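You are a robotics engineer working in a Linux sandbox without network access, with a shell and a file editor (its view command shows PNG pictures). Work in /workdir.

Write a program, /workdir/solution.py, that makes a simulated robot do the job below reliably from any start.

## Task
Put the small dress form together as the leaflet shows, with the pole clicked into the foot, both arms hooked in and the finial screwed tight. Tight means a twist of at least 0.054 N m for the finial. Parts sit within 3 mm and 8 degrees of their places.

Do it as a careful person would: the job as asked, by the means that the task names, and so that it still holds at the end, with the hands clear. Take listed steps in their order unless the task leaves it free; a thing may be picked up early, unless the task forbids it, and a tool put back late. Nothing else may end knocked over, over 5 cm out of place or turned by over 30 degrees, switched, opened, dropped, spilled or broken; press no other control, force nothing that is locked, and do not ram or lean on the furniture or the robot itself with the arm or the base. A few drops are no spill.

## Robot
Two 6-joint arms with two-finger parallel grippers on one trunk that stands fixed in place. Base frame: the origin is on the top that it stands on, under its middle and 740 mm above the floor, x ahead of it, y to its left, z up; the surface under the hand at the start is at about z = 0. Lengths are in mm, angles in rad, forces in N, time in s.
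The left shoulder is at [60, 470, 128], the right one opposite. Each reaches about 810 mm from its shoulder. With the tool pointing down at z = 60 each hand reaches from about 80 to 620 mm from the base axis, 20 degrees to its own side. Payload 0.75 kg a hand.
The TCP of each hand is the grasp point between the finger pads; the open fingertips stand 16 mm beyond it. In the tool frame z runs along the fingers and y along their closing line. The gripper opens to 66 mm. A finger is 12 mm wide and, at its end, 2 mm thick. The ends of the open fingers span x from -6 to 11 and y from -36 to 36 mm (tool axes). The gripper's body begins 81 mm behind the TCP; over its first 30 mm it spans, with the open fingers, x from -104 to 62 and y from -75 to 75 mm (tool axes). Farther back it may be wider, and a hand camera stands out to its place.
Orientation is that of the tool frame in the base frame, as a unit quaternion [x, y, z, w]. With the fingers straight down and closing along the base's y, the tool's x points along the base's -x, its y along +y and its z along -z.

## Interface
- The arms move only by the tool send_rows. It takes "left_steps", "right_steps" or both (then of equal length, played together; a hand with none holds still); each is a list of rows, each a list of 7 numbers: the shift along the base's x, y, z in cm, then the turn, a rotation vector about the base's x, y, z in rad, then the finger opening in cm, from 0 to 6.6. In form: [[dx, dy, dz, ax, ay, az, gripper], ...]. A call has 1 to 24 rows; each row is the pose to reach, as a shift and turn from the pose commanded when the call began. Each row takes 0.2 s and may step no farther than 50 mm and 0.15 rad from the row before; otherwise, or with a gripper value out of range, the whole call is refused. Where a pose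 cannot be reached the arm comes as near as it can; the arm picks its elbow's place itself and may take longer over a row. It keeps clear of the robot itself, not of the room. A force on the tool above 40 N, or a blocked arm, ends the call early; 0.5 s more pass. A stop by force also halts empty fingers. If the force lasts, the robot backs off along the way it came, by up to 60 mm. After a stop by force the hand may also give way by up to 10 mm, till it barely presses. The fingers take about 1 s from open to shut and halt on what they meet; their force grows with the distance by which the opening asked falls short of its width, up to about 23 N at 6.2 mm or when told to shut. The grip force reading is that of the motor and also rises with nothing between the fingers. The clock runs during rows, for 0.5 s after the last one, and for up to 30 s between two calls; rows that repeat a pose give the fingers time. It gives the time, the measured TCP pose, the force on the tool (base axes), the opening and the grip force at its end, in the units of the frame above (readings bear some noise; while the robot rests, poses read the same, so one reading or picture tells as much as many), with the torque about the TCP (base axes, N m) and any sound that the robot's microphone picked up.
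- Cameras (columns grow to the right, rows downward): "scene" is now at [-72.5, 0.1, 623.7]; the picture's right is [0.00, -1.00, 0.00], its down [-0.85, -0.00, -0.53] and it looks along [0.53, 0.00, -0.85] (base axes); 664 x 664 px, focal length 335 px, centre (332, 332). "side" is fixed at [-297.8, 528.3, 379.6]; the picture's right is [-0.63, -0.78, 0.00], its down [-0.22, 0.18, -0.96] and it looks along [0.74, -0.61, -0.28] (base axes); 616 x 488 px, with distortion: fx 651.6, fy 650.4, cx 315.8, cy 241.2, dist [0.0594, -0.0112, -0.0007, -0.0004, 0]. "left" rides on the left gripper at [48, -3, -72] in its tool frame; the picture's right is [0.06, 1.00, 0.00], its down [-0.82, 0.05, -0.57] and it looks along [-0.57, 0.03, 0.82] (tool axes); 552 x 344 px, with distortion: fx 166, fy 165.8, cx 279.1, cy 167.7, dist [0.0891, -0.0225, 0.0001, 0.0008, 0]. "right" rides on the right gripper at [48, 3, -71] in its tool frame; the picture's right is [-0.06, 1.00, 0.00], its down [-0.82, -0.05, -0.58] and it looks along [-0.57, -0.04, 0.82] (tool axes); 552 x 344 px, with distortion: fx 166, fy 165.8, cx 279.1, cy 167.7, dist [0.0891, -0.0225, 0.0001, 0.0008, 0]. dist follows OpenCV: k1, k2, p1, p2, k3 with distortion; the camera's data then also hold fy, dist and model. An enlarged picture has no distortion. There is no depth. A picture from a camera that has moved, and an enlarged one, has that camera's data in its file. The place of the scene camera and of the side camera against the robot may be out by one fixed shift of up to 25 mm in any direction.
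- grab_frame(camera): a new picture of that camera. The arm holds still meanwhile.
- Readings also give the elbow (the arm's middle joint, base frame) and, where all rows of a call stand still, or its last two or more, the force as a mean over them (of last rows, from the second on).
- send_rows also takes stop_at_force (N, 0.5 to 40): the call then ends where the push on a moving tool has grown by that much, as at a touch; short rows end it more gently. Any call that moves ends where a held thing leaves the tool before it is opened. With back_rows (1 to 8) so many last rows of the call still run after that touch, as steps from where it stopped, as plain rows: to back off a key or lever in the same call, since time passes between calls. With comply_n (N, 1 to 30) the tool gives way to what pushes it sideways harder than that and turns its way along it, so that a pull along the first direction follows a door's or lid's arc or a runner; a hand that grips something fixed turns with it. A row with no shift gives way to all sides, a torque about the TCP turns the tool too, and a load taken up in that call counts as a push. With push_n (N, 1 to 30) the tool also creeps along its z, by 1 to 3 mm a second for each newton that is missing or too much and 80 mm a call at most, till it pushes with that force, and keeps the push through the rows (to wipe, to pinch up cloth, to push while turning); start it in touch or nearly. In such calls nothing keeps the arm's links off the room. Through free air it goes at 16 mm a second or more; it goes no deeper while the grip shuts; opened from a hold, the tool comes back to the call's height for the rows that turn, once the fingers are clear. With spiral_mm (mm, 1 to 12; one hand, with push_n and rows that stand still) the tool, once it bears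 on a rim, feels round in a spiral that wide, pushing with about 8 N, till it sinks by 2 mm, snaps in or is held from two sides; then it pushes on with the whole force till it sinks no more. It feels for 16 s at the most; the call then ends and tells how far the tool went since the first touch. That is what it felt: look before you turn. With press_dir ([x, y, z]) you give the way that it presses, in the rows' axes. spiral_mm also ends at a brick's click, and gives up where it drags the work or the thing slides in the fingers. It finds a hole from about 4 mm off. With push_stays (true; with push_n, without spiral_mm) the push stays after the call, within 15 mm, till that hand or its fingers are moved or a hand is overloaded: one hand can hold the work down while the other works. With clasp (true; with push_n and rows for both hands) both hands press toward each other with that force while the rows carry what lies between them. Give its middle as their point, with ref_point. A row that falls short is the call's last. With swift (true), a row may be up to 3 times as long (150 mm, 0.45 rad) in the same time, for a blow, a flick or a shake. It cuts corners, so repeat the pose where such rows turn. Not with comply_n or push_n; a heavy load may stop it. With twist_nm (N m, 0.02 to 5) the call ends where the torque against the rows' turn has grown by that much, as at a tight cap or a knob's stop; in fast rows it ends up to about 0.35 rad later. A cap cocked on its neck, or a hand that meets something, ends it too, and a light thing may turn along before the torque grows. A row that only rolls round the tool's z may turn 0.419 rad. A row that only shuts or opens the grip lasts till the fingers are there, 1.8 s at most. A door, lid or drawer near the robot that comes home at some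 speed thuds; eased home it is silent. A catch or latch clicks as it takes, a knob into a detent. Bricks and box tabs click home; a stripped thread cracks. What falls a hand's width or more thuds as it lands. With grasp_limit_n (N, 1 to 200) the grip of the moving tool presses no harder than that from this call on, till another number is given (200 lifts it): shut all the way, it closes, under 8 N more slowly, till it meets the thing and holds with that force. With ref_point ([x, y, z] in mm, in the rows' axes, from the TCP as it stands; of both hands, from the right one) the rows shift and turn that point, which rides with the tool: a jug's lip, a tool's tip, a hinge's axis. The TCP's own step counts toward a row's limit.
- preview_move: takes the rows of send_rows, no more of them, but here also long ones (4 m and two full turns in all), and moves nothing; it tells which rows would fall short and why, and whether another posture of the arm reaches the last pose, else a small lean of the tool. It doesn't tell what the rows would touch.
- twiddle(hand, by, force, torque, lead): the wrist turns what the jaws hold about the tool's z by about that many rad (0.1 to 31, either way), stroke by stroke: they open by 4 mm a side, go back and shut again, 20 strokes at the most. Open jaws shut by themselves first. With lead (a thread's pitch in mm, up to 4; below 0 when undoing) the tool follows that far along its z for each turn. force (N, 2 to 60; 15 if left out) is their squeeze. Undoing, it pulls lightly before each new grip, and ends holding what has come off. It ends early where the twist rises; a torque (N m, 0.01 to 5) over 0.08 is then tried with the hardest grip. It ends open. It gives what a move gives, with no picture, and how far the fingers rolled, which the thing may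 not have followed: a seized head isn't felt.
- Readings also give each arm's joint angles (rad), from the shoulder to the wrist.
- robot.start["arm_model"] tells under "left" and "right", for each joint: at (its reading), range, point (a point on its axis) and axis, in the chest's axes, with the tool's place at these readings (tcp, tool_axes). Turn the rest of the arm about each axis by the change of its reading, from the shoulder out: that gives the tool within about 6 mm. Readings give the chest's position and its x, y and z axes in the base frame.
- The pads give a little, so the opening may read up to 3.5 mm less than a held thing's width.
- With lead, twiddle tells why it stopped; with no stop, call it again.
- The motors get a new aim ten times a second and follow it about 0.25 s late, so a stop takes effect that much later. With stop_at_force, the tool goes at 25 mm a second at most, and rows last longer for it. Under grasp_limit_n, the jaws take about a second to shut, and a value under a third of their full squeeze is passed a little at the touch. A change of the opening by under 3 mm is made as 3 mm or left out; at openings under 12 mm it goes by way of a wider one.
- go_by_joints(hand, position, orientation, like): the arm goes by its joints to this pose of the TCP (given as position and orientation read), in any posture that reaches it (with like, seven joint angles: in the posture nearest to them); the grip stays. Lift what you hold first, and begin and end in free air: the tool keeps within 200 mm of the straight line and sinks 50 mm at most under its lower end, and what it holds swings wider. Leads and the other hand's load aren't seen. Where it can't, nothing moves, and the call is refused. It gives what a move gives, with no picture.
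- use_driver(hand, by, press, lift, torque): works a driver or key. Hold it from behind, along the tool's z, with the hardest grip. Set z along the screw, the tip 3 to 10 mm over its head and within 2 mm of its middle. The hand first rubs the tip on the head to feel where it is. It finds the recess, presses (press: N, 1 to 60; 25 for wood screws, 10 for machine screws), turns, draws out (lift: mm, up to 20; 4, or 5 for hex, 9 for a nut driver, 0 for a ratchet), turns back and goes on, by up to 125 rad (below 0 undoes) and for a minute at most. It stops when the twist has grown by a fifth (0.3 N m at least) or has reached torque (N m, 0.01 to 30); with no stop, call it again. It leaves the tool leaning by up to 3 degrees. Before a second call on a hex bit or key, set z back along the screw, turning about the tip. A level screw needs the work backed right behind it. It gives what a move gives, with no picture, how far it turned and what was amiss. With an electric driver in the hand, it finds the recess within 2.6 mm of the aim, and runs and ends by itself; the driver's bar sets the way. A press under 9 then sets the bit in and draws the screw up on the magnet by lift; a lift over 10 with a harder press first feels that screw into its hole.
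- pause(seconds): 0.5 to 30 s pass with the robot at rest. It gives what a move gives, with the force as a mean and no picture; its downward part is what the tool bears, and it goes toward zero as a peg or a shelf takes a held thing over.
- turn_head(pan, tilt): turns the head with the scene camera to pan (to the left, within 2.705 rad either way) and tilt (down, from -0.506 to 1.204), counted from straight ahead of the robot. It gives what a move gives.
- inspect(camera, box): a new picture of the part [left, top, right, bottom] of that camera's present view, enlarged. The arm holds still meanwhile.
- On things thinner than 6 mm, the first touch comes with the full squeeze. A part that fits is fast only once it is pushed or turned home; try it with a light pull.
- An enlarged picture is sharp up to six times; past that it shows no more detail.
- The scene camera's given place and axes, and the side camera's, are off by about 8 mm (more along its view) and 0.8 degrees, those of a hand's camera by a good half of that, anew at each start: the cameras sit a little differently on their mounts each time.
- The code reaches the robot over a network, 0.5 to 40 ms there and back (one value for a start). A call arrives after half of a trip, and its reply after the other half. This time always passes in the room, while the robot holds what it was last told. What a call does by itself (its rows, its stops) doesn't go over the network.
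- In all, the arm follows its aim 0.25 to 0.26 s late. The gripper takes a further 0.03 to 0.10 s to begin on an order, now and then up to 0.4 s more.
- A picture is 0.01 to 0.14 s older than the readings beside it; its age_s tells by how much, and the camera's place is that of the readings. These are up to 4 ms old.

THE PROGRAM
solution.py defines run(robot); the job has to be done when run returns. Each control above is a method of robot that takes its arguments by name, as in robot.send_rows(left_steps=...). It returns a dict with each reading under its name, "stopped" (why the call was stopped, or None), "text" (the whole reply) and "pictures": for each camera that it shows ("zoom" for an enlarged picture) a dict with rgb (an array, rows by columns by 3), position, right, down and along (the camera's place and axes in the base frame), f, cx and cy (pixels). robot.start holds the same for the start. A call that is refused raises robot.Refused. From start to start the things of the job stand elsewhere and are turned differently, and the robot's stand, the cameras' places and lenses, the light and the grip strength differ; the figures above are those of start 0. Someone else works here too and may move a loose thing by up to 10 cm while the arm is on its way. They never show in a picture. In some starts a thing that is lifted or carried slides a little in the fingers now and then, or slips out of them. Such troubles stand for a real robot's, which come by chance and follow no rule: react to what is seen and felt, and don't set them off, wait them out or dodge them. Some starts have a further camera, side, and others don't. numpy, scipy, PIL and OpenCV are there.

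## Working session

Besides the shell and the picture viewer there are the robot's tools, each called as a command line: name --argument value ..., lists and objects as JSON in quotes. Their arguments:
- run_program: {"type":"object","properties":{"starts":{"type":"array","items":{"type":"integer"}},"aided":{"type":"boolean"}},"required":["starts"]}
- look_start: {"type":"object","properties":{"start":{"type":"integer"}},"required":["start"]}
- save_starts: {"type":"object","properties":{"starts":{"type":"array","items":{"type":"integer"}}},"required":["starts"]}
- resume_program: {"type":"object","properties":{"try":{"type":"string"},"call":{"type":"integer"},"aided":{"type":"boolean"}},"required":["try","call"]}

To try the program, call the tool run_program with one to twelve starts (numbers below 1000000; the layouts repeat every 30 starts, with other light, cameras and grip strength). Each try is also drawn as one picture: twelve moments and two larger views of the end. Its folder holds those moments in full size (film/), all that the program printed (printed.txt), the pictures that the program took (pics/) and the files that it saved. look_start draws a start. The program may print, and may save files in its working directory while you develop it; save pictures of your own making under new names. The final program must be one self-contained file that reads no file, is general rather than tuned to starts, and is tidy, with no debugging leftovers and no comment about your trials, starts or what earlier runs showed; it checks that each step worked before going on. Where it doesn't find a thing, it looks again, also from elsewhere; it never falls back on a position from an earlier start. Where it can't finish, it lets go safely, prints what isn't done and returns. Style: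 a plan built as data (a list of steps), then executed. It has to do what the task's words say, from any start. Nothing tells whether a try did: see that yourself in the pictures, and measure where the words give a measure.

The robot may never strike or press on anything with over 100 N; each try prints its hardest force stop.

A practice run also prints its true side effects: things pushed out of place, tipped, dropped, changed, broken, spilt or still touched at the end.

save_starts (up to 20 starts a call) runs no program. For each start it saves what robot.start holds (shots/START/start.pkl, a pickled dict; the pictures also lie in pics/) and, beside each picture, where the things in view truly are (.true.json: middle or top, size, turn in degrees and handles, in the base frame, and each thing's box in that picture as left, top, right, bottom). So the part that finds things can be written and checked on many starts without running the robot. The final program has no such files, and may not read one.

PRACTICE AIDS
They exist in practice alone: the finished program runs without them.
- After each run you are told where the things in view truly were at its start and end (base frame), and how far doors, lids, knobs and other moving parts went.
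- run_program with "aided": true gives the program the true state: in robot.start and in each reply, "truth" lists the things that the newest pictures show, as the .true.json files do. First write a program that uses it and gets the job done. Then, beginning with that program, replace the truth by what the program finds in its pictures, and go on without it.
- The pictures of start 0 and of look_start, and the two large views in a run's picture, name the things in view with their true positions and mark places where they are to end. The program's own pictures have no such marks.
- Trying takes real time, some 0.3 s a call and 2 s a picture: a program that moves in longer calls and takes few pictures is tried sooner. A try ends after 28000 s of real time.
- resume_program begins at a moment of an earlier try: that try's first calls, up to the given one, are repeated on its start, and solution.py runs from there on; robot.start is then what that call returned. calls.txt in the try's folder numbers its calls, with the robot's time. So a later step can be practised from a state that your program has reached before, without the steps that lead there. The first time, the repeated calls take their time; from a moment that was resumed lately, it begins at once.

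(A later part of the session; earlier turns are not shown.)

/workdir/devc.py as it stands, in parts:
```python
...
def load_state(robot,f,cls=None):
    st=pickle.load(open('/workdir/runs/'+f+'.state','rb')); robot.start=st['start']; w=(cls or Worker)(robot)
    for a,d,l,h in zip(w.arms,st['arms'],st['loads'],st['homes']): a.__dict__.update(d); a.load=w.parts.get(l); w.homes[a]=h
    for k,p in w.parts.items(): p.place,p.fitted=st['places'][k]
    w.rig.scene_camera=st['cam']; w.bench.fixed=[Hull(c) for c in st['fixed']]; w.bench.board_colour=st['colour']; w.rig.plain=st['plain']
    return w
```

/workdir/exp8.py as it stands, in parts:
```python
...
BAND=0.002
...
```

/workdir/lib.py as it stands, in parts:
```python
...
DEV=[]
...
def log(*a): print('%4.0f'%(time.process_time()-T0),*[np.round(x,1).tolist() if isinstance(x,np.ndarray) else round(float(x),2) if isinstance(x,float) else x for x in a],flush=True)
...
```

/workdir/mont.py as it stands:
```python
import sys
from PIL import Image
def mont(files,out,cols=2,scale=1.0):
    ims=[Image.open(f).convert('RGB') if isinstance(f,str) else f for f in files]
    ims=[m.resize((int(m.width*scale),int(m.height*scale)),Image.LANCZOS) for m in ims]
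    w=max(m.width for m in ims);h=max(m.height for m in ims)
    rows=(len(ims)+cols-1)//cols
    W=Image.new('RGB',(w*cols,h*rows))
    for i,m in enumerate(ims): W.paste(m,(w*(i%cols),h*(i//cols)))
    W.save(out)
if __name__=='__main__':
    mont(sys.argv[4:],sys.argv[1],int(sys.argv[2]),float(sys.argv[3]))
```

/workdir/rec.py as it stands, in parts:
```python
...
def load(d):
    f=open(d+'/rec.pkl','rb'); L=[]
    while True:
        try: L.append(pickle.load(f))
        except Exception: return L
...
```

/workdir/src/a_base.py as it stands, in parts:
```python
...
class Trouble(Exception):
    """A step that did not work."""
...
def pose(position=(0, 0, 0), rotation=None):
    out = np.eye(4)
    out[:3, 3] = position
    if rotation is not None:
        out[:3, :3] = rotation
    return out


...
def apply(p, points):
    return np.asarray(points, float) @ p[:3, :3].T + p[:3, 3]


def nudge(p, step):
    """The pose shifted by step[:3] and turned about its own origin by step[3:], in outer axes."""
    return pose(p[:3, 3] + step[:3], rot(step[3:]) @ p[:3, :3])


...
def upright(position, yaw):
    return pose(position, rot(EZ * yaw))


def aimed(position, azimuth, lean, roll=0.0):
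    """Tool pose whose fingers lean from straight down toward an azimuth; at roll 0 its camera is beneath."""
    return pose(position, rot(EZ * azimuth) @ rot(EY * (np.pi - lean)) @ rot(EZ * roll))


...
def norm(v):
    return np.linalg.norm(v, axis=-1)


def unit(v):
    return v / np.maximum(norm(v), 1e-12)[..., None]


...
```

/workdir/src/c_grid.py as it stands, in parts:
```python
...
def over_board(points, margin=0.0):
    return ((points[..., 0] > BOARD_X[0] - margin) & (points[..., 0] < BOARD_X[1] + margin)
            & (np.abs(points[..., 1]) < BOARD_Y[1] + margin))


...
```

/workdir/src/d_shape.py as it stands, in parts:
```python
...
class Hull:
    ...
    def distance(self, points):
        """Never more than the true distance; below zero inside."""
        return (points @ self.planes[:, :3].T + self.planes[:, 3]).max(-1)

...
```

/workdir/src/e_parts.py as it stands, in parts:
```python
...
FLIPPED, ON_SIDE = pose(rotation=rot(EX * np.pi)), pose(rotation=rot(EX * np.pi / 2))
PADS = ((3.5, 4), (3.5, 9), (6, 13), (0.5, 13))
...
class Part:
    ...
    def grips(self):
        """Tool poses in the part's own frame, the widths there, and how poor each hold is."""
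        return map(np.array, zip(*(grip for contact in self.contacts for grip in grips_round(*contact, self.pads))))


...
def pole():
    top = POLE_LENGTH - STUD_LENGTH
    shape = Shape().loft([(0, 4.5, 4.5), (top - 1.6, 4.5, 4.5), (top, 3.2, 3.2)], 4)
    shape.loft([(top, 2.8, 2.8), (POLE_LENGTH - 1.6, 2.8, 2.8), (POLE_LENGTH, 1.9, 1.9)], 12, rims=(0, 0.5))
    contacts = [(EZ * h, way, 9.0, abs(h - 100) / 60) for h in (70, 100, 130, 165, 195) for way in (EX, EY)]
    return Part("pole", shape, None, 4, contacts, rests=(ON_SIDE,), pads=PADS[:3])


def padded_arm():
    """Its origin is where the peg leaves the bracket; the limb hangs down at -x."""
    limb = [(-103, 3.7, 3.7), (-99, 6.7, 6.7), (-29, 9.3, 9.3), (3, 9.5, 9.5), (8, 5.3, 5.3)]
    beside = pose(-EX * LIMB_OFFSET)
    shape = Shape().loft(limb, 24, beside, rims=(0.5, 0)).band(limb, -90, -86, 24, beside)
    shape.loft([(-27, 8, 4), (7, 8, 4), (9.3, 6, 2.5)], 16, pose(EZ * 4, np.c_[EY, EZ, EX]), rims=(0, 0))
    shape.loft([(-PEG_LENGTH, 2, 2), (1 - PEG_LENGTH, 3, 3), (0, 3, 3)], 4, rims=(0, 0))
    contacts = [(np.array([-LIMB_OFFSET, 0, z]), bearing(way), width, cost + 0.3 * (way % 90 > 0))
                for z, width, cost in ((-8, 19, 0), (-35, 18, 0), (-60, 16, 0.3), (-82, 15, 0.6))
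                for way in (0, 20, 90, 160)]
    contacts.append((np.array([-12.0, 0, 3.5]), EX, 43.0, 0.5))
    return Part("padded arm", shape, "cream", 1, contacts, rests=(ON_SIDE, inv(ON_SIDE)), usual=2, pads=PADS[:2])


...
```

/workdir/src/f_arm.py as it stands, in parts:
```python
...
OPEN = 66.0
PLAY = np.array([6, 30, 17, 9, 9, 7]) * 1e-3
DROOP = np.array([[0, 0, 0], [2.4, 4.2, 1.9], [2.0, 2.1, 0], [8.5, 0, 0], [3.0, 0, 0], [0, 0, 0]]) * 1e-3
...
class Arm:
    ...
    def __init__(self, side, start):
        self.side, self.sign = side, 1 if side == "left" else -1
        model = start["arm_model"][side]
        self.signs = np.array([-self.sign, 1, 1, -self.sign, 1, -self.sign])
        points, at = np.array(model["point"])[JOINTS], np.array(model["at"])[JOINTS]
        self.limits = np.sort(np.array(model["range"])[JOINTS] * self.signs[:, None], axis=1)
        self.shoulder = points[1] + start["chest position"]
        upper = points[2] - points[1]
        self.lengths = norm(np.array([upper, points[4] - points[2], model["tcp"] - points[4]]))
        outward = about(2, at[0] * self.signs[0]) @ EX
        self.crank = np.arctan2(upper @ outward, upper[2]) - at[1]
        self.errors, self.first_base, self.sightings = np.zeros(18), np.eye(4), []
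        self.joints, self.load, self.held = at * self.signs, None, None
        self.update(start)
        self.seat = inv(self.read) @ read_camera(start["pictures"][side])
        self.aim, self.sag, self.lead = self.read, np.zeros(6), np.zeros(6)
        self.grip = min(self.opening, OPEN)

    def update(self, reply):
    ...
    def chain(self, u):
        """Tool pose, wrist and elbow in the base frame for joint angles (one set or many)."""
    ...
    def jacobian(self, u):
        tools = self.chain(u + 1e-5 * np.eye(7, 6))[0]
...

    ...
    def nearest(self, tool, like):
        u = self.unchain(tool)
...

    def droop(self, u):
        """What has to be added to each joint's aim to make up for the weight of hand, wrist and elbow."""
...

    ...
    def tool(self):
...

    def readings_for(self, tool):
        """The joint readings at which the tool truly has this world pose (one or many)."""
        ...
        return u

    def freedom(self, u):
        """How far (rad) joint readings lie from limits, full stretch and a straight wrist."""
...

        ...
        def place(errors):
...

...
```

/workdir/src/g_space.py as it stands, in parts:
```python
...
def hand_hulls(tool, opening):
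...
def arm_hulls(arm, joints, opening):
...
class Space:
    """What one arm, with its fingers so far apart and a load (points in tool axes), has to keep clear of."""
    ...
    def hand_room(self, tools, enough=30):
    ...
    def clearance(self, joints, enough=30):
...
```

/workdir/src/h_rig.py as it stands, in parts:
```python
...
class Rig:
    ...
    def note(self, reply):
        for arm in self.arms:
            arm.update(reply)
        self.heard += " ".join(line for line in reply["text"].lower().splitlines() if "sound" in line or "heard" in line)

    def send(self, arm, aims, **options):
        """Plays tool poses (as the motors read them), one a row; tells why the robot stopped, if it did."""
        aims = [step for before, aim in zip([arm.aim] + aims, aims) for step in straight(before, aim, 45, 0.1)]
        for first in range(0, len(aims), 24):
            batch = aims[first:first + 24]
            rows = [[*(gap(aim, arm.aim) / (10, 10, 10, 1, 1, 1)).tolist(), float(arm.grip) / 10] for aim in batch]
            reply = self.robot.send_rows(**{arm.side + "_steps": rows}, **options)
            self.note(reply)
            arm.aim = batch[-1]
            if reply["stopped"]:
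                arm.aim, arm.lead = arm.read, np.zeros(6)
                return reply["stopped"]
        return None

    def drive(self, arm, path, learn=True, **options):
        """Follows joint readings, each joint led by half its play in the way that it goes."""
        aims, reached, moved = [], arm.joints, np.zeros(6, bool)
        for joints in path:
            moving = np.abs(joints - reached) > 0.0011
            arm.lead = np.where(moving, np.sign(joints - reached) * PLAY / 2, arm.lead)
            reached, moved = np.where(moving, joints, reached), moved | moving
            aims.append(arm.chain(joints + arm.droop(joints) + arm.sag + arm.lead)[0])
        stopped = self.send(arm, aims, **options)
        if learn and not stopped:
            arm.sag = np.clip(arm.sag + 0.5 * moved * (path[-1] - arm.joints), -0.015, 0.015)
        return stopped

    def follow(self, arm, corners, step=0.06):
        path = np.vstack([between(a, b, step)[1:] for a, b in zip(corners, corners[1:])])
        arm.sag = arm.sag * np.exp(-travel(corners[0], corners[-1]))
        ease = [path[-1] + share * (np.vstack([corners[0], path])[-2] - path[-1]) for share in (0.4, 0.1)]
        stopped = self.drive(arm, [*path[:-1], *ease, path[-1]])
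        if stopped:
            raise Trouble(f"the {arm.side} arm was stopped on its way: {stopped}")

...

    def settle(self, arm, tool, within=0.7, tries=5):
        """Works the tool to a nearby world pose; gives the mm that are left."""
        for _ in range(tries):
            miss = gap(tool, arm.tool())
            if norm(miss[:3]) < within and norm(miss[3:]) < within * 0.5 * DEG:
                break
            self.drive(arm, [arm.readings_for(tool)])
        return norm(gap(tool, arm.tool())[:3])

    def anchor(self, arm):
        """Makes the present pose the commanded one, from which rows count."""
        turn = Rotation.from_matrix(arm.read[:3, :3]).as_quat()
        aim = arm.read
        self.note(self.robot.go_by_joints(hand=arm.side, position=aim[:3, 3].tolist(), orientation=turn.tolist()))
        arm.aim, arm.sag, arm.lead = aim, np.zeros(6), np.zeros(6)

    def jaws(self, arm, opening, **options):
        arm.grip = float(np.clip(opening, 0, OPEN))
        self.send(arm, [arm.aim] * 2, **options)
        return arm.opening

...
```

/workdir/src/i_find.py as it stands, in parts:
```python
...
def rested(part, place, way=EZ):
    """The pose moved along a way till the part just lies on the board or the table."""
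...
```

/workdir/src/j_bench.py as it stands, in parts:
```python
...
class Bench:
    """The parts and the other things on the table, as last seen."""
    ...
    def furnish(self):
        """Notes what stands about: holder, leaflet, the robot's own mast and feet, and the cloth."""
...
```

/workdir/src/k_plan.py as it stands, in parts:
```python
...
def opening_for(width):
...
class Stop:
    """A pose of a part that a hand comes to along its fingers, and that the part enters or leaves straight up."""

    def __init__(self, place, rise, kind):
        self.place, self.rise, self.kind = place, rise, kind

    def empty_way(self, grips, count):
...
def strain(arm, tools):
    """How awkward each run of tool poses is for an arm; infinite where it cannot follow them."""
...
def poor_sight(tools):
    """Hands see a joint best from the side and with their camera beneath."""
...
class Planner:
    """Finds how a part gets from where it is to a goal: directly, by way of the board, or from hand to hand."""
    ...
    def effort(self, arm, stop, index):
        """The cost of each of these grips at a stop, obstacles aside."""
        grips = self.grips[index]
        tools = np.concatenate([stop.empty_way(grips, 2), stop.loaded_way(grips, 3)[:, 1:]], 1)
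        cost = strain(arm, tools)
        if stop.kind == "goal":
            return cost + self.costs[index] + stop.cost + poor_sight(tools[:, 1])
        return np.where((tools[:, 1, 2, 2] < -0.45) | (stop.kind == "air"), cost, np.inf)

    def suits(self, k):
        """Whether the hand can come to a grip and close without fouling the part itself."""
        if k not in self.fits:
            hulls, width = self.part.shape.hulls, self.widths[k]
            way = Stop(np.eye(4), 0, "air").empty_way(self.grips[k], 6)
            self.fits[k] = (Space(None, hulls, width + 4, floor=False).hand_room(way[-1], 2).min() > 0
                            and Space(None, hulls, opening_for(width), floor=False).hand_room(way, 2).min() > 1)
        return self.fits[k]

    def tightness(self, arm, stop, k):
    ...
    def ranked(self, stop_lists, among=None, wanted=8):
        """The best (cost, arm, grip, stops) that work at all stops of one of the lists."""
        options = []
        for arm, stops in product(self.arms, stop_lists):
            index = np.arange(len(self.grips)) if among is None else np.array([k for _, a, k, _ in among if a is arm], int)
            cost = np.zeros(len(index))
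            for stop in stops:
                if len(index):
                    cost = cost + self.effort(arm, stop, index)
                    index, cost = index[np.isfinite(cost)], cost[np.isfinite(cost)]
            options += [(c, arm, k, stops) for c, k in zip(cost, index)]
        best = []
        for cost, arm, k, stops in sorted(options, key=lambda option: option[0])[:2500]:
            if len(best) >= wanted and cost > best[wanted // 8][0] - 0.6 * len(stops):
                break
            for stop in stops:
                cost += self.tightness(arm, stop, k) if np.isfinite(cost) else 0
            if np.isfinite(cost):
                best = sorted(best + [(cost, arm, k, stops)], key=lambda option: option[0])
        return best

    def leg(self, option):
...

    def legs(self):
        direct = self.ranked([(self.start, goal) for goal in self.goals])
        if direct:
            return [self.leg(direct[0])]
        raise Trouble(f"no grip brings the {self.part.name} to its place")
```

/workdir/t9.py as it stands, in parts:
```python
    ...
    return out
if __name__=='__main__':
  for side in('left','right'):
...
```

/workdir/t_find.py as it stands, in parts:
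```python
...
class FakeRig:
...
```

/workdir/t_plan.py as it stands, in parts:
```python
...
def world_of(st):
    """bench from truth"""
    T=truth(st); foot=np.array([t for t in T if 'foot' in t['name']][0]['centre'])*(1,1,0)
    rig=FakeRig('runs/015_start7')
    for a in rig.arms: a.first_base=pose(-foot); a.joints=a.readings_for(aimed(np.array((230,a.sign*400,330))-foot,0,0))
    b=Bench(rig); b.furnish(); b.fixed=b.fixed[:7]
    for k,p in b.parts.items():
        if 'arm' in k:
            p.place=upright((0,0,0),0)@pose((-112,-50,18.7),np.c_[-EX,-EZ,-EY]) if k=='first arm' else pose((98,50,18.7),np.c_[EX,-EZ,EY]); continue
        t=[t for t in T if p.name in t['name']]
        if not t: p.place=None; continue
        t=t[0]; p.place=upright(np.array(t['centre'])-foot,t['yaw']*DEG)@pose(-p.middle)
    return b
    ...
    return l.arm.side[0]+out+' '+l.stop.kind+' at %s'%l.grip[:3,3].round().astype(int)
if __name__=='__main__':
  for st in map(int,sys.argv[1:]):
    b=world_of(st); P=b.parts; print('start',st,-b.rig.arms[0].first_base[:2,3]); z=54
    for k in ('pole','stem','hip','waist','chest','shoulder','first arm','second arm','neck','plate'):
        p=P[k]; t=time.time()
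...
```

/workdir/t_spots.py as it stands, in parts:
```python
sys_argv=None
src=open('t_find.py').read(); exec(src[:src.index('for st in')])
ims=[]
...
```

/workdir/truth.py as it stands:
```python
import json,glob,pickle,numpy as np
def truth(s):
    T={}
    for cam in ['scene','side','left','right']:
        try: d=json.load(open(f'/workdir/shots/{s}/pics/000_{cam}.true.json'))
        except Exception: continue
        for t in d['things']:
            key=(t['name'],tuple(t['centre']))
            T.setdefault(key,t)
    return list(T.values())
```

```bash
cd /workdir && head -12 runs/021_start0/printed.txt; cat > t10.py <<'EOF'
exec(open('/workdir/lib.py').read()); exec(open('/workdir/devc.py').read())
L=load('runs/021_start0')
class R: pass
r=R(); w=load_state(r,'016_start0/ready'); arm=w.arms[0]; aim=arm.aim
for i,(n,k,rep) in enumerate(L[1:]):
    if n!='send_rows': continue
    row=np.array(k['left_steps'][-1]); aim=nudge(aim,row[:6]*(10,10,10,1,1,1)); q0=arm.joints; arm.update(rep)
    ua=arm.nearest(aim,arm.joints)
    if i in range(1,14) or i in range(130,160): print(i,'aim',((ua-arm.droop(ua)-(q:=q if i>1 else q0))*1e3).round().astype(int),'q',((arm.joints-q)*1e3).round().astype(int),'aim-q',((ua-arm.droop(ua)-arm.joints)*1e3).round().astype(int))
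    if i==1: q=arm.joints; print(q, arm.freedom(q))
EOF
python t10.py
```

```text
none 0 1 xy [1.15 0.99 0.81 0.86] z [3.69 3.07 2.97 2.94] rot [0.49 0.33 0.33 0.32] best xy [0.5 0.4 1.8 0.4 1.  0.3 0.4 0.7]
    joint mean [ 0.26 -3.96  8.17 -0.79 -4.26  3.43] sd [ 1.39  5.81 11.04  2.01  4.92  4.56] drag [[3.0, 15.0, 8.0, 5.0, 5.0, 4.0], [3.0, 15.0, 8.0, 5.0, 5.0, 4.0]] [0. 0. 0. 0. 0. 0.]
none 0 0.8 xy [1.53 1.48 1.11 1.15] z [5.84 5.01 4.67 4.14] rot [0.75 0.55 0.54 0.46] best xy [1.3 0.7 1.2 0.8 1.8 1.3 0.3 0.7]
    joint mean [-0.14 -5.49  2.76 -0.33 -2.32  1.01] sd [ 0.91  9.42 10.04  1.93  7.07  2.62] drag [[2.0, 12.0, 7.0, 4.0, 4.0, 3.0], [2.0, 12.0, 7.0, 4.0, 4.0, 3.0]] [0. 0. 0. 0. 0. 0.]
drag 0.5 1 xy [0.93 0.6  0.75 0.61] z [2.95 1.6  2.41 2.01] rot [0.46 0.25 0.24 0.25] best xy [0.5 0.1 0.6 0.2 0.5 0.4 0.5 0.2]
    joint mean [-0.02 -1.24  3.02  0.02 -1.17  1.09] sd [ 0.85  4.74 12.    1.96  6.17  3.86] drag [[2.0, 8.0, 10.0, 3.0, 2.0, 3.0], [4.0, 23.0, 5.0, 1.0, 7.0, 1.0]] [0. 0. 0. 0. 0. 0.]
drag 0.3 0.85 xy [1.2  0.98 0.65 0.85] z [2.58 1.08 0.94 2.78] rot [0.34 0.21 0.23 0.39] best xy [0.6 0.4 0.9 0.5 0.5 0.3 0.6 0.2]
    joint mean [-0.26  0.38 -1.69  0.27  0.61 -0.38] sd [ 1.34  5.67 13.6   2.1   5.15  4.94] drag [[4.0, 22.0, 0.0, 5.0, 8.0, 2.0], [5.0, 21.0, 14.0, 5.0, 5.0, 6.0]] [0. 0. 0. 0. 0. 0.]
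sag 0.4 0.9 xy [1.43 0.81 0.78 0.66] z [4.61 2.67 3.31 3.35] rot [0.55 0.43 0.37 0.38] best xy [0.5 0.2 0.4 0.5 0.2 0.6 0.  0.3]
    joint mean [-0.29  0.47 -0.49  0.03 -0.33 -0.29] sd [ 1.06  5.9  13.67  1.82  6.3   5.17] drag [[3.0, 14.0, 8.0, 4.0, 4.0, 3.0], [3.0, 14.0, 8.0, 4.0, 4.0, 3.0]] [-2.  6. -6.  0.  2. -2.]
none 0 1 xy [2.82 2.74 2.5  2.45] z [4.88 4.94 4.89 4.85] rot [0.99 0.97 0.93 0.93] best xy [1.8 0.9 2.  1.2 3.3 2.8 5.3 1.7]
    joint mean [ 1.35  8.05  2.89  5.08 -2.81 -0.71] sd [4.21 2.58 2.55 5.21 2.74 7.36] drag [[3.0, 15.0, 8.0, 5.0, 5.0, 4.0], [3.0, 15.0, 8.0, 5.0, 5.0, 4.0]] [0. 0. 0. 0. 0. 0.]
1 aim [ -88  269 -242 -137 -103  275] q [ -85  256 -254 -131  -90  262] aim-q [ -3  13  13  -6 -13  13]
[-0.81  0.72  0.51 -0.67  1.5   0.96] 0.06616781387712972
2 aim [ -2  25 -16  -1   8  -7] q [  0  13 -29  -1  12 -12] aim-q [-2 12 13  0 -4  5]
3 aim [-2 -6  1  1 -1  0] q [ -1  12 -36   3  17 -15] aim-q [ -1 -18  38  -2 -18  15]
4 aim [-1 -6  1 -5 -1  0] q [ -1  12 -31  -2  13 -11] aim-q [  0 -18  33  -3 -14  11]
5 aim [-1 -6  1  3 -1  0] q [ -1  10 -20   0  11  -8] aim-q [  0 -16  21   3 -11   8]
6 aim [-5 30 -5  2 -1 -2] q [-2 12 -4  2 -3  0] aim-q [-2 18 -1  0  2 -2]
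7 aim [ -3  30 -22  -3   8  -9] q [ -3  22 -37   1  15 -14] aim-q [ 0  7 14 -4 -7  5]
8 aim [-2  0 -5 -2 -1 -2] q [ -3  20 -30   0  12 -13] aim-q [  1 -20  24  -2 -13  11]
9 aim [-2  0 -5  2 -1 -2] q [ -3  20 -31   0  13 -14] aim-q [  1 -21  26   3 -13  12]
10 aim [ 11 -16  35 -10 -11  23] q [ 4 14 12 -1 -2 10] aim-q [  7 -30  23  -9 -10  13]
11 aim [ 11 -16  35 -10 -11  23] q [ 5 14 12 -1 -1 10] aim-q [  6 -30  23  -9 -10  13]
12 aim [ 11 -16  35 -10 -11  23] q [ 5 13 13 -1 -2 10] aim-q [  6 -29  22  -9  -9  13]
13 aim [ 11 -16  35 -10 -11  23] q [ 5 13 12 -1 -2 10] aim-q [  6 -29  23  -9  -9  13]
130 aim [-4 -4  1  2  0  0] q [-1  8 15  1 -4  1] aim-q [ -2 -12 -14   1   3  -1]
131 aim [ -1  23 -24  -4  11  -8] q [-1  9  6 -2 -2 -2] aim-q [  1  15 -30  -2  13  -7]
132 aim [  0  19 -29   3  13  -8] q [ -2  15 -38   2  18 -19] aim-q [ 1  4  9  0 -5 10]
133 aim [ 0 -3 -1 -6 -1  4] q [-1  7 -7 -5  5  1] aim-q [  1 -10   5   0  -6   3]
134 aim [ -4  31 -23   5  -1  -7] q [ -1  12 -23   3   1 -10] aim-q [-3 18  0  2 -1  3]
135 aim [-4 32 -4 -4  8  1] q [ -1  18 -22  -1  13  -8] aim-q [-3 14 18 -3 -5  9]
136 aim [-4  3 -1  3 -4  2] q [-2 14  6  0 -4  4] aim-q [ -2 -10  -7   3   0  -2]
137 aim [ -4  28 -24   1   7  -8] q [ -2  20 -27   0  10  -8] aim-q [-2  8  2  1 -3  0]
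138 aim [ 11 -14  37  -9 -14  24] q [  8   8  34  -4 -10  23] aim-q [  3 -22   2  -5  -3   0]
139 aim [  8 -17  18  -9  -4  16] q [ 9 10 17 -6 -4 14] aim-q [ -1 -27   1  -4   0   2]
140 aim [  7 -21  37  -5 -13  24] q [  9   0  36  -7 -12  24] aim-q [ -1 -22   1   2  -1   1]
141 aim [  7 -15  18  -2  -3  16] q [  9  -3  39  -7 -13  24] aim-q [ -2 -12 -21   5  10  -8]
142 aim [-11 -35  45   5 -22   5] q [ -7  -4  32   0 -12   6] aim-q [ -4 -31  13   6 -10  -1]
143 aim [-11 -39  50   4 -25  13] q [-10 -11  33   5 -14   4] aim-q [ -1 -28  17  -1 -11   8]
144 aim [ -7 -40  54  -2 -28  15] q [-10 -20  55   0 -28  17] aim-q [  3 -20  -1  -2   1  -2]
145 aim [ -6 -10  34   3 -17   6] q [ -8 -18  33   0 -14   8] aim-q [ 2  8  1  4 -2 -2]
146 aim [-13 -70 129  -5 -59  41] q [-11 -48 121   0 -54  34] aim-q [ -2 -23   8  -5  -5   7]
147 aim [-11 -60 114  -5 -50  42] q [-12 -49 121   0 -54  38] aim-q [  1 -12  -7  -6   4   5]
148 aim [-10 -54 113  -7 -49  39] q [-12 -47 109   0 -51  35] aim-q [ 2 -6  3 -6  2  4]
149 aim [ -9 -63 131  -7 -56  42] q [-12 -50 109  -3 -48  35] aim-q [  3 -13  23  -5  -8   7]
150 aim [ -3  -3  38   3 -16  11] q [ -6 -23  41   1 -15  12] aim-q [ 3 20 -3  1  0 -1]
151 aim [ -6   3  36  -5 -25  13] q [ -5 -20  47  -2 -27  19] aim-q [ -1  23 -11  -3   2  -6]
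152 aim [ -7   8  32   2 -13  10] q [ -6 -20  47   1 -27  18] aim-q [ -1  28 -15   2  14  -8]
153 aim [ -6  12  28  -4 -10   8] q [ -6  -7  30  -1 -12  12] aim-q [-1 20 -3 -3  3 -4]
154 aim [  8 -22  55 -10 -12  24] q [  4  -9  36  -5 -13  17] aim-q [  4 -13  19  -5   0   7]
155 aim [  7 -24  59  -4 -11  25] q [  5 -12  58  -5 -13  24] aim-q [  3 -12   2   1   2   2]
156 aim [  6 -25  40  -4 -11  18] q [ 5 -8 25 -5 -1 14] aim-q [  1 -18  15   1  -9   4]
157 aim [  6 -28  64  -4 -15  27] q [  5 -14  71  -4 -18  29] aim-q [  1 -14  -7   0   3  -2]
158 aim [  0  62 -85   3  36 -27] q [  5  45 -93  -3  38 -22] aim-q [-5 17  8  6 -2 -5]
159 aim [ -1  64 -63   4  24 -26] q [  5  41 -54   0  23 -21] aim-q [-6 23 -9  4  1 -5]
```

```bash
cd /workdir && cat > t10.py <<'EOF'
exec(open('/workdir/lib.py').read()); exec(open('/workdir/devc.py').read())
L=load('runs/021_start0')
class R: pass
r=R(); w=load_state(r,'016_start0/ready'); arm=w.arms[0]; aim=arm.aim; X=[];Y=[]
for i,(n,k,rep) in enumerate(L[1:]):
    if n!='send_rows': continue
    row=np.array(k['left_steps'][-1]); aim=nudge(aim,row[:6]*(10,10,10,1,1,1)); arm.update(rep)
    ua=arm.nearest(aim,arm.joints); J=arm.jacobian(arm.joints); J[:3]/=1000
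    X.append(ua-arm.droop(ua)-arm.joints); Y.append(J.T@np.r_[arm.force,rep['left_torque']])
X=np.array(X);Y=np.array(Y)
for s in (slice(2,160),slice(165,320)):
  for j in range(6):
    p=np.polyfit(X[s,j],Y[s,j],1); print(j,p,'corr',np.corrcoef(X[s,j],Y[s,j])[0,1].round(2),'sd torque',Y[s,j].std().round(3),'range',np.percentile(Y[s,j],[5,95]))
print(L[-1][2]['text'])
EOF
python t10.py; cat runs/020_start0/printed.txt | head -20
```

```text
0 [-0.97  1.01] corr -0.0 sd torque 2.563 range [-3.31  4.34]
1 [15.97  0.44] corr 0.16 sd torque 1.838 range [-2.22  3.61]
2 [-64.13  -0.56] corr -0.27 sd torque 3.395 range [-5.17  4.59]
3 [-18.06   0.14] corr -0.21 sd torque 0.308 range [-0.27  0.79]
4 [136.2   -1.15] corr 0.25 sd torque 4.022 range [-6.39  5.16]
5 [-1.17 -0.  ] corr -0.19 sd torque 0.034 range [-0.06  0.05]
0 [-159.58   -0.1 ] corr -0.75 sd torque 1.267 range [-2.01  2.11]
1 [-143.06   -0.22] corr -0.86 sd torque 2.497 range [-5.61  2.56]
2 [-335.61    0.03] corr -0.9 sd torque 2.907 range [-6.48  2.8 ]
3 [-30.6   -0.24] corr -0.44 sd torque 0.565 range [-1.25  0.54]
4 [-25.38  -0.03] corr -0.13 sd torque 1.044 range [-1.72  1.63]
5 [-10.89   0.03] corr -0.69 sd torque 0.151 range [-0.18  0.32]
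clock: 400.4
left_position: [290.0, 94.3, 52.1]
left_orientation: [0.676, 0.644, -0.267, 0.239]
left_contact_force: [7.1, -7.3, -2.6]
left_torque: [0.08, -0.14, 0.02]
left_gripper_width: 66.0
left_finger_force: 0.1
left_joint angles: [0.791, 0.222, 0.0, 2.11, 1.134, 0.592, -1.738]
left_elbow: [146.9, 382.0, 408.1]
right_position: [225.6, -402.9, 331.0]
right_orientation: [0.003, 1.0, -0.001, 0.001]
right_contact_force: [0.6, -0.4, 0.5]
right_torque: [0.03, -0.01, -0.01]
right_gripper_width: 66.0
right_finger_force: 0.0
right_joint angles: [0.386, -0.525, 0.0, 1.709, -0.002, 1.958, 0.391]
right_elbow: [-32.3, -506.9, 416.9]
left joints allow a turn about the tool's z of: [1.222, -4.712]
chest position: [0.1, -0.1, 128.0]
chest axes: [[1.0, 0.0, 0.0], [0.0, 1.0, 0.0], [0.0, 0.0, 1.0]]
head pan, tilt: [-0.002, 0.998]
6 3.5 None [] [ 0.2  -0.5  -0.5  -0.33 -0.04 -0.08] [2.  1.8 9.4] [[0.0, 0.0, 139.0, 0, -87.0], [0.0, 0.0, 32.0, 0, -90.0]] ['left_mean force', 'right_mean force']
12 2.9 None [] [ 0.6  -1.6  -0.4  -0.79 -0.21  0.24] [ 4.4 -1.5 12.7] [[2.0, -2.0, 139.0, 2, -89.0], [0.0, 0.0, 32.0, 0, -90.0]] ['left_mean force', 'right_mean force']
20 2.8 None ['heard: snap'] [ -2.1   -4.4  -11.2   -1.26  -0.47   0.06] [ 2.1 -1.4 22. ] [[0.0, 0.0, 138.0, 0, -90.0], [0.0, 0.0, 32.0, 0, -90.0]] ['left_mean force', 'right_mean force', 'heard']
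30 3.0 None [] [-0.7  -6.    0.7  -2.83 -0.15  0.86] [ 0.7  0.8 33.9] [[0.0, 0.0, 138.0, 0, -90.0], [0.0, 0.0, 32.0, 0, -90.0]] ['left_mean force', 'right_mean force']
[ 0.   -0.3   0.   -0.1  -0.05  0.11] [-1.6  2.3 34.4] []
[ 1.9   0.3  -0.2  -0.03 -0.78 -0.38] [-8.1  9.8 29.1] [] [[0.0, 0.0, 138.0, 0, -90.0], [0.0, 0.0, 32.0, 0, -90.0]]
dict_keys(['stopped', 'text', '3.32 times; it has an f, cx and cy of its own', 'truth', 'pictures']) 3.32 times; it has an f, cx and cy of its own
```

```bash
cd /workdir
cat > t11.py <<'EOF'
src=open('t_plan.py').read(); exec(src[:src.index("if __name__")])
b=world_of(0); P=b.parts; z=54
P['pole'].place=upright((0,0,24),np.pi/2)
for k in ('stem','hip','waist','chest','shoulder'): P[k].place=upright((0,0,z),np.pi/2); z+=P[k].height
for k in ('first arm','second arm'):
  p=P[k]; goals=[Stop(upright((0,s*31,z),-s*np.pi/2),25,'goal') for s in (1,-1)]
  for g in goals: g.cost=0
  pl=Planner(b,p,goals); print(len(pl.grips),sum(pl.suits(i) for i in range(len(pl.grips))))
  for st in [pl.start]+goals:
    t=time.time(); R=pl.ranked([(st,)],wanted=400); print(k,st.kind,st.place[:3,3],len(R),round(time.time()-t,1))
    seen=set()
    for c,a,i,_ in R:
        g=pl.grips[i]; key=(a.side,int(pl.widths[i]),tuple(np.abs(g[:3,1]).round(1)))
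        if key in seen: continue
        seen.add(key); A=[pl.grips[j][:3,2] for _,aa,j,_ in R if (aa.side,int(pl.widths[j]),tuple(np.abs(pl.grips[j][:3,1]).round(1)))==key]
        print('    %.1f'%c,a.side,pl.widths[i],'close',g[:3,1],'dir',g[:3,2],'n',len(A),np.min(A,0),np.max(A,0))
EOF
python t11.py
```

```text
4896 3179
first arm lying [-112.   -50.    18.7] 5 0.6
    3.2 right 43.0 close [-1.  0.  0.] dir [ 0.    1.   -0.09] n 5 [ 0.    0.97 -0.26] [ 0.  1. -0.]
first arm goal [  0.  31. 210.] 362 1.8
    1.0 left 16.0 close [0. 1. 0.] dir [ 0.71 -0.   -0.71] n 57 [ 0.5  -0.   -0.87] [ 1.   -0.    0.34]
    1.3 left 19.0 close [0. 1. 0.] dir [ 0.77 -0.   -0.64] n 83 [ 0.26 -0.   -0.97] [ 1.  -0.   0.5]
    1.4 left 18.0 close [0. 1. 0.] dir [ 0.77 -0.   -0.64] n 81 [ 0.17 -0.   -0.98] [ 1.   -0.    0.42]
    1.6 left 15.0 close [0. 1. 0.] dir [ 0.71 -0.   -0.71] n 46 [ 0.57 -0.   -0.82] [ 1.   -0.    0.26]
    4.2 left 16.0 close [-0.94  0.34  0.  ] dir [ 0.3   0.81 -0.5 ] n 39 [ 0.26  0.72 -0.64] [0.34 0.94 0.42]
    5.1 right 19.0 close [0. 1. 0.] dir [-0.5   0.   -0.87] n 7 [-0.57  0.   -0.94] [-0.34  0.   -0.82]
    5.6 right 16.0 close [-0.94  0.34  0.  ] dir [ 0.31  0.85 -0.42] n 33 [ 0.28  0.77 -0.57] [0.34 0.94 0.17]
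    8.0 right 16.0 close [-1.  0.  0.] dir [ 0.    0.98 -0.17] n 8 [ 0.    0.98 -0.17] [0.   1.   0.17]
    8.0 left 16.0 close [-1.  0.  0.] dir [ 0.    0.98 -0.17] n 8 [ 0.    0.98 -0.17] [0.   1.   0.17]
first arm goal [  0. -31. 210.] 349 1.7
    1.0 right 16.0 close [0. 1. 0.] dir [ 0.71 -0.   -0.71] n 57 [ 0.5  -0.   -0.87] [ 1.   -0.    0.34]
    1.3 right 19.0 close [0. 1. 0.] dir [ 0.77 -0.   -0.64] n 99 [ 0. -0. -1.] [1.   0.   0.57]
    1.4 right 18.0 close [0. 1. 0.] dir [ 0.77 -0.   -0.64] n 89 [ 0. -0. -1.] [1.   0.   0.42]
    1.6 right 15.0 close [0. 1. 0.] dir [ 0.77 -0.   -0.64] n 48 [ 0.57 -0.   -0.82] [ 1.   -0.    0.26]
    4.4 right 16.0 close [0.94 0.34 0.  ] dir [ 0.31 -0.85 -0.42] n 40 [ 0.26 -0.94 -0.64] [ 0.34 -0.72  0.42]
    8.0 right 16.0 close [1. 0. 0.] dir [ 0.   -0.98 -0.17] n 8 [ 0.   -1.   -0.17] [ 0.   -0.98  0.17]
    9.2 left 16.0 close [1. 0. 0.] dir [ 0.   -0.98 -0.17] n 8 [ 0.   -1.   -0.17] [ 0.   -0.98  0.17]
4896 3179
second arm lying [98.  50.  18.7] 0 0.5
second arm goal [  0.  31. 210.] 362 1.8
    1.0 left 16.0 close [0. 1. 0.] dir [ 0.71 -0.   -0.71] n 57 [ 0.5  -0.   -0.87] [ 1.   -0.    0.34]
    1.3 left 19.0 close [0. 1. 0.] dir [ 0.77 -0.   -0.64] n 83 [ 0.26 -0.   -0.97] [ 1.  -0.   0.5]
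    1.4 left 18.0 close [0. 1. 0.] dir [ 0.77 -0.   -0.64] n 81 [ 0.17 -0.   -0.98] [ 1.   -0.    0.42]
    1.6 left 15.0 close [0. 1. 0.] dir [ 0.71 -0.   -0.71] n 46 [ 0.57 -0.   -0.82] [ 1.   -0.    0.26]
    4.2 left 16.0 close [-0.94  0.34  0.  ] dir [ 0.3   0.81 -0.5 ] n 39 [ 0.26  0.72 -0.64] [0.34 0.94 0.42]
    5.1 right 19.0 close [0. 1. 0.] dir [-0.5   0.   -0.87] n 7 [-0.57  0.   -0.94] [-0.34  0.   -0.82]
    5.6 right 16.0 close [-0.94  0.34  0.  ] dir [ 0.31  0.85 -0.42] n 33 [ 0.28  0.77 -0.57] [0.34 0.94 0.17]
    8.0 right 16.0 close [-1.  0.  0.] dir [ 0.    0.98 -0.17] n 8 [ 0.    0.98 -0.17] [0.   1.   0.17]
    8.0 left 16.0 close [-1.  0.  0.] dir [ 0.    0.98 -0.17] n 8 [ 0.    0.98 -0.17] [0.   1.   0.17]
second arm goal [  0. -31. 210.] 347 1.7
    1.0 right 16.0 close [0. 1. 0.] dir [ 0.71 -0.   -0.71] n 57 [ 0.5  -0.   -0.87] [ 1.   -0.    0.34]
    1.3 right 19.0 close [0. 1. 0.] dir [ 0.77 -0.   -0.64] n 99 [ 0. -0. -1.] [1.   0.   0.57]
    1.4 right 18.0 close [0. 1. 0.] dir [ 0.77 -0.   -0.64] n 89 [ 0. -0. -1.] [1.   0.   0.42]
    1.6 right 15.0 close [0. 1. 0.] dir [ 0.77 -0.   -0.64] n 48 [ 0.57 -0.   -0.82] [ 1.   -0.    0.26]
    4.4 right 16.0 close [0.94 0.34 0.  ] dir [ 0.31 -0.85 -0.42] n 40 [ 0.26 -0.94 -0.64] [ 0.34 -0.72  0.42]
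    8.0 right 16.0 close [1. 0. 0.] dir [ 0.   -0.98 -0.17] n 7 [ 0.   -1.   -0.17] [ 0.   -0.98  0.17]
    9.2 left 16.0 close [1. 0. 0.] dir [ 0.   -0.98 -0.17] n 7 [ 0.   -1.   -0.17] [ 0.   -0.98  0.17]
```

```bash
cd /workdir && python - <<'EOF'
import re
def sub(f,a,b):
    s=open(f).read(); assert s.count(a)==1,(f,a,s.count(a)); open(f,'w').write(s.replace(a,b))
s=open('src/h_rig.py').read()
a=s.index('    def drive(self'); b=s.index('    def follow(')
s=s[:a]+'''    def drive(self, arm, path, learn=True, **options):
        """Follows joint readings, each joint led by the drag of its friction in the way that it goes."""
        aims, trailing = [], arm.joints
        for joints in path:
            trailing = np.clip(trailing, joints - 0.002, joints + 0.002)
            way = (joints - trailing) / 0.002
            aims.append(arm.chain(joints + arm.droop(joints) + arm.sag + way * DRAG)[0])
        stopped = self.send(arm, aims, **options)
        if learn and not stopped:
            arm.sag = np.clip(arm.sag + 0.4 * (np.abs(way) > 0.7) * (path[-1] - arm.joints), -0.015, 0.015)
        return stopped

'''+s[b:]
a=s.index('    def settle(self'); b=s.index('    def anchor(')
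s=s[:a]+'''    def settle(self, arm, tool, within=0.7, tries=5, point=(0, 0, 0), heed=(1, 1, 1)):
        """Works the tool to a nearby world pose; gives the mm that a point of it is still off, weighed by heed."""
        for attempt in range(tries + 1):
            miss = norm((apply(tool, point) - apply(arm.tool(), point)) * heed)
            if attempt == tries or (miss < within and norm(gap(tool, arm.tool())[3:]) < within * DEG):
                return miss
            self.drive(arm, [arm.readings_for(tool)])

'''+s[b:]
s=s.replace('''        self.heard += " ".join(line for line in reply["text"].lower().splitlines() if "sound" in line or "heard" in line)''','''        self.heard += str(reply.get("heard") or "")''')
s=s.replace("arm.aim, arm.lead = arm.read, np.zeros(6)","arm.aim = arm.read")
s=s.replace("arm.aim, arm.sag, arm.lead = aim, np.zeros(6), np.zeros(6)","arm.aim, arm.sag = aim, np.zeros(6)")
s=s.replace('''    def jaws(self''','''    def press(self, arm, force, **options):
        """Pushes straight down with a force, giving way to the sides; anchor has to follow."""
        rows = [[0.0] * 6 + [float(arm.grip) / 10]] * 12
        reply = self.robot.send_rows(**{arm.side + "_steps": rows}, push_n=force, press_dir=[0, 0, -1], **options)
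        self.note(reply)
        log("press", force, options, reply["stopped"], reply.get("heard"), arm.force, arm.tool()[:3, 3])  # DEV
        return reply["stopped"]

    def jaws(self''')
open('src/h_rig.py','w').write(s)
sub('src/f_arm.py','PLAY = np.array([6, 30, 17, 9, 9, 7]) * 1e-3','DRAG = np.array([3, 14, 7.5, 4.5, 4.5, 3.5]) * 1e-3')
sub('src/f_arm.py','self.aim, self.sag, self.lead = self.read, np.zeros(6), np.zeros(6)','self.aim, self.sag = self.read, np.zeros(6)')
sub('src/e_parts.py','rests=(ON_SIDE, inv(ON_SIDE)), usual=2, pads=PADS[:2])','rests=(ON_SIDE, inv(ON_SIDE)), usual=2,\n                pads=(*PADS[:2], (3.5, 12)))')
sub('src/e_parts.py','abs(h - 100) / 60) for h in (70, 100, 130, 165, 195)','(h - 65) / 30) for h in (65, 100, 130, 165, 195)')

s=open('src/k_plan.py').read()
s=s.replace('''    def __init__(self, place, rise, kind):
        self.place, self.rise, self.kind = place, rise, kind''','''    def __init__(self, place, rise, kind, cost=0.0):
        self.place, self.rise, self.kind, self.cost = place, rise, kind, cost''')
s=s.replace('''.hand_room(way, 2).min() > 1)
''','''.hand_room(way, 2).min() > 1
                            and min(hull.at(way[-1]).distance(self.part.skin).min() for hull in PALM) > 6)
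''')
s=s.replace('''            return cost + self.costs[index] + stop.cost + poor_sight(tools[:, 1])
        return np.where((tools[:, 1, 2, 2] < -0.45) | (stop.kind == "air"), cost, np.inf)''','''            return cost + self.costs[index] / 2 + stop.cost + poor_sight(tools[:, 1])
        return np.where(tools[:, 1, 2, 2] < -0.45, cost + self.costs[index] / 2, np.inf)''')
s=s.replace("np.array([k for _, a, k, _ in among if a is arm], int)","np.unique([k for _, a, k, _ in among if a is arm]).astype(int)")
a=s.index('    def legs(self)')
s=s[:a]+'''    def hands_apart(self, giver, taker):
        """The room between two hands while one comes to its grip and the other leaves its own."""
        least = 12.0
        for still, moving in ((giver, taker), (taker, giver)):
            hulls = hand_hulls(self.grips[still], self.widths[still])
            way = Stop(np.eye(4), 0, "air").empty_way(self.grips[moving], 4)
            space = Space(None, hulls, opening_for(self.widths[moving]), floor=False)
            least = min(least, space.hand_room(way, least).min()) if least > 4 else least
        return least

    def meeting(self, giver, taker):
        """The cost and the stop of the best place in the air for one hand to pass the part to the other."""
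        turns = Rotation.random(1200, random_state=1).as_matrix()
        spots = apply(self.arms[0].first_base, list(product((190, 260), (-150, 0, 150), (250, 330))))
        places = np.array([pose(spot, turn) for spot in spots for turn in turns]) @ pose(-self.part.middle)
        sight = unit(places[:, :3, 3] - self.bench.rig.scene_camera[:3, 3])
        cost, ways = 0, []
        for _, arm, k, _ in (giver, taker):
            ways.append(places[:, None] @ Stop(np.eye(4), 0, "air").empty_way(self.grips[k], 3))
            joints = arm.readings_for(ways[-1][:, -1])
            cost = cost + strain(arm, ways[-1]) + 0.1 * norm(joints[:, [3, 5]])
            cost = cost + 2 * np.maximum(0, np.sum(ways[-1][:, -1, :3, 2] * sight, 1))
        for n in np.argsort(cost)[:40]:
            room = 20.0 if np.isfinite(cost[n]) else 0
            for (_, arm, k, _), way, (_, other, j, _), beside in zip((giver, taker), ways, (taker, giver), ways[::-1]):
                if room > 15:
                    links = arm_hulls(other, other.readings_for(beside[n, -1]), self.widths[j])[-2:]
                    space = Space(arm, self.hulls + links, OPEN, apply(inv(self.grips[k]), self.part.skin))
                    room = space.clearance(arm.readings_for(way[n]), room).min()
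            if room > 15:
                return cost[n], Stop(places[n], 0, "air")
        return np.inf, None

    def by_hand(self, givers, takers):
        pairs = sorted(((g, t) for g in givers for t in takers if g[1] is not t[1]), key=lambda p: p[0][0] + p[1][0])
        pairs = [(g, t) for g, t in pairs if self.grips[g[2], :3, 2] @ self.grips[t[2], :3, 2] < 0.3]
        rated = []
        for giver, taker in pairs[::1 + len(pairs) // 600]:
            room = self.hands_apart(giver[2], taker[2])
            if room > 4:
                rated.append((giver[0] + taker[0] + 12 / room, giver, taker))
        plans = []
        for cost, giver, taker in sorted(rated, key=lambda r: r[0])[:24:3]:
            more, stop = self.meeting(giver, taker) if len(plans) < 3 else (np.inf, None)
            if stop:
                plans.append((cost + more, [self.leg((*giver[:3], [stop])), self.leg(taker)]))
        return plans

    def free_stops(self):
        """Places on the board, clear of other things, where the part could lie as it does now."""
        level = min(self.part.rests, key=lambda rest: norm(rest[2, :3] - self.part.place[2, :3]))
        reach = norm((apply(level, self.part.skin - self.part.middle))[:, :2]).max()
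        spots = np.array(list(product(range(-140, 100, 35), range(-280, 281, 40), [BOARD_TOP + 15])), float)
        room = np.min([hull.distance(spots + EZ * up) for hull in self.hulls for up in (0, 80)], 0) - reach
        spots = spots[(room > 22) & over_board(spots, -reach - 4)]
        yaws = np.arange(0, 2 * np.pi, np.pi / 4)
        return [Stop(rested(self.part, upright(spot, yaw) @ level @ pose(-self.part.middle)), 45.0, "lying")
                for spot in spots[::1 + len(spots) // 24] for yaw in yaws]

    def by_board(self, givers, takers, stops):
        plans = []
        onward = self.ranked([(stop, goal) for stop in stops for goal in self.goals], takers, 200)
        for stop in list({option[3][0]: None for option in onward})[:12]:
            first = self.ranked([(self.start, stop)], givers)
            if first:
                plans.append((first[0][0] + next(o[0] for o in onward if o[3][0] is stop), [self.leg(first[0])]))
        return plans

    def legs(self):
        """The carries that come next; where they end on the board, the part has to be planned for anew."""
        plans = [(option[0] - 3, [self.leg(option)]) for option in self.ranked([(self.start, g) for g in self.goals])[:1]]
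        if not plans or plans[0][0] > 4:
            givers = self.ranked([(self.start,)], wanted=120)
            takers = self.ranked([(goal,) for goal in self.goals], wanted=120)
            stops = self.free_stops()
            plans += self.by_board(givers, takers, stops) + self.by_hand(givers, takers)
            if not plans:
                middle = apply(self.arms[0].first_base, (250, 0, 0))
                stops = sorted(stops, key=lambda stop: norm(apply(stop.place, self.part.middle) - middle))[:32]
                plans = [(o[0], [self.leg(o)]) for o in self.ranked([(self.start, stop) for stop in stops], givers)]
        if not plans:
            raise Trouble(f"no grip brings the {self.part.name} to its place")
        self.cost = min(p[0] for p in plans)  # DEV
        return min(plans, key=lambda plan: plan[0])[1]
'''
open('src/k_plan.py','w').write(s)
EOF
grep -n "def over_board" -A6 src/c_grid.py; grep -n "^BOARD" src/*.py
cat > t_plan.py <<'EOF'
src=open('t_find.py').read(); exec(src[:src.index('ims=[]')])
from truth import truth
def world_of(st):
    """bench from truth"""
    T=truth(st); foot=np.array([t for t in T if 'foot' in t['name']][0]['centre'])*(1,1,0)
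    rig=FakeRig('runs/015_start7')
    for a in rig.arms: a.first_base=pose(-foot); a.joints=a.readings_for(aimed(np.array((230,a.sign*400,330))-foot,0,0))
    b=Bench(rig); b.furnish(); b.fixed=b.fixed[:7]; rig.scene_camera=pose(np.array((-72,0,624))-foot)
    for k,p in b.parts.items():
        if 'arm' in k:
            p.place=pose((-112,-50,18.7),np.c_[-EX,-EZ,-EY]) if k=='second arm' else pose((98,50,18.7),np.c_[EX,-EZ,EY]); continue
        t=[t for t in T if p.name in t['name']]
        if not t: p.place=None; continue
        t=t[0]; p.place=upright(np.array(t['centre'])-foot,t['yaw']*DEG)@pose(-p.middle)
    return b
def desc(l,part):
    out=''
    for T in (part.place@l.grip,l.stop.place@l.grip):
        d=T[:3,2]; out+=' %4.0f/%2.0f%s'%(np.arctan2(d[1],d[0])/DEG,np.arccos(-d[2])/DEG,'^' if T[2,0]>0 else '_')
    part.place=l.stop.place
    return l.arm.side[0]+out+' '+l.stop.kind+' w%d %s'%(l.width,l.grip[:3,3].round().astype(int))
if __name__=='__main__':
  for st in map(int,sys.argv[2:]):
    b=world_of(st); P=b.parts; print('start',st,-b.rig.arms[0].first_base[:2,3]); z=54
    for k in ('pole','stem','hip','waist','chest','shoulder','first arm','second arm','neck','plate'):
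        p=P[k]; t=time.time()
        if p.place is None: z+=p.height; continue
        if k=='pole': goals=[Stop(upright((0,0,26),np.pi/2)@u,45,'goal') for u in p.turns()]
        elif 'arm' in k: goals=[Stop(upright((0,s*31,z),-s*np.pi/2),25,'goal') for s in (1,-1) if not(k=='second arm' and P['first arm'].place[1,3]*s>0)]
        else: goals=[Stop(upright((0,0,z),np.pi/2)@u,262-z,'goal') for u in p.turns()]; z+=p.height
        out=[];cost=None
        try:
            for _ in range(3):
                pl=Planner(b,p,goals); L=pl.legs(); out+=[desc(l,p) for l in L]; cost=pl.cost if cost is None else cost
                if L[-1].stop.kind=='goal': break
        except Trouble as e: out.append('NONE'); p.place=goals[0].place
        if sys.argv[1]=='all' or len(out)>1 or cost is None or cost>2: print('  %-10s %.0fs c%.1f'%(k,time.time()-t,cost or 0),' | '.join(out),flush=True)
EOF
timeout 550 python t_plan.py all 0 1
```

```text
21:def over_board(points, margin=0.0):
22-    return ((points[..., 0] > BOARD_X[0] - margin) & (points[..., 0] < BOARD_X[1] + margin)
23-            & (np.abs(points[..., 1]) < BOARD_Y[1] + margin))
24-
25-
26-def board_shift(view, ticks):
27-    """The shift of the camera (x and y among ticks) that lays the board's rim on its edge in the picture."""
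src/a_base.py:18:BOARD_TOP = 9.0
src/c_grid.py:4:BOARD_X, BOARD_Y = (-170.0, 350.0), (-350.0, 350.0)
start 0 [380. -40.]
  pole       0s c-1.3 l    0/55_  -90/55_ goal w9 [ 0 -1 70]
  stem       0s c-0.7 r  -42/55_   90/55_ goal w32 [-7  0 25]
  hip        0s c-1.3 l   -6/55_  -90/55_ goal w58 [-1  0 25]
  waist      0s c-0.7 r    7/55_   90/55_ goal w54 [ 1  0 23]
  chest      0s c-0.7 r    7/55_   90/55_ goal w56 [ 1  0 29]
  shoulder   0s c0.7 l  -36/55_  -90/55_ goal w56 [-1  0 23]
  first arm  2s c6.9 l  -90/30^ -141/54_ air w43 [-12  -9  13] | r  128/63_   90/60_ goal w15 [-26   0 -77]
  second arm 3s c6.2 r   90/20^  112/58^ air w43 [-12 -10  11] | l -144/53^  -90/65_ goal w15 [-27   0 -77]
  neck       0s c-0.9 r  145/45_   90/45_ goal w31 [ 5  0 25]
  plate      1s c0.4 l   32/50_  -90/50_ goal w27 [ 6  0 20]
start 1 [380. -40.]
  pole       0s c-1.3 l    0/55_  -90/55_ goal w9 [ 0 -1 70]
  stem       0s c-0.3 r  -57/55_   90/55_ goal w32 [ 0  7 25]
  hip        0s c2.7 l  135/45^  -90/45^ goal w58 [-13   0  29]
  waist      0s c-0.9 r  -11/50_   90/50_ goal w54 [ 5  0 26]
  chest      0s c0.9 r -149/45^   90/45^ goal w56 [ 5  0 24]
  shoulder   0s c-1.1 l   47/50_  -90/50_ goal w56 [-5  0 26]
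  first arm  2s c6.9 l  -90/30^ -141/54_ air w43 [-12  -9  13] | r  128/63_   90/60_ goal w15 [-26   0 -77]
  second arm 3s c6.2 r   90/20^  112/58^ air w43 [-12 -10  11] | l -144/53^  -90/65_ goal w15 [-27   0 -77]
  neck       0s c-0.2 r  163/40_   90/40_ goal w31 [-4  0 26]
  plate      0s c0.7 l  -15/55_  -90/55_ goal w27 [ 0 -7 20]
```

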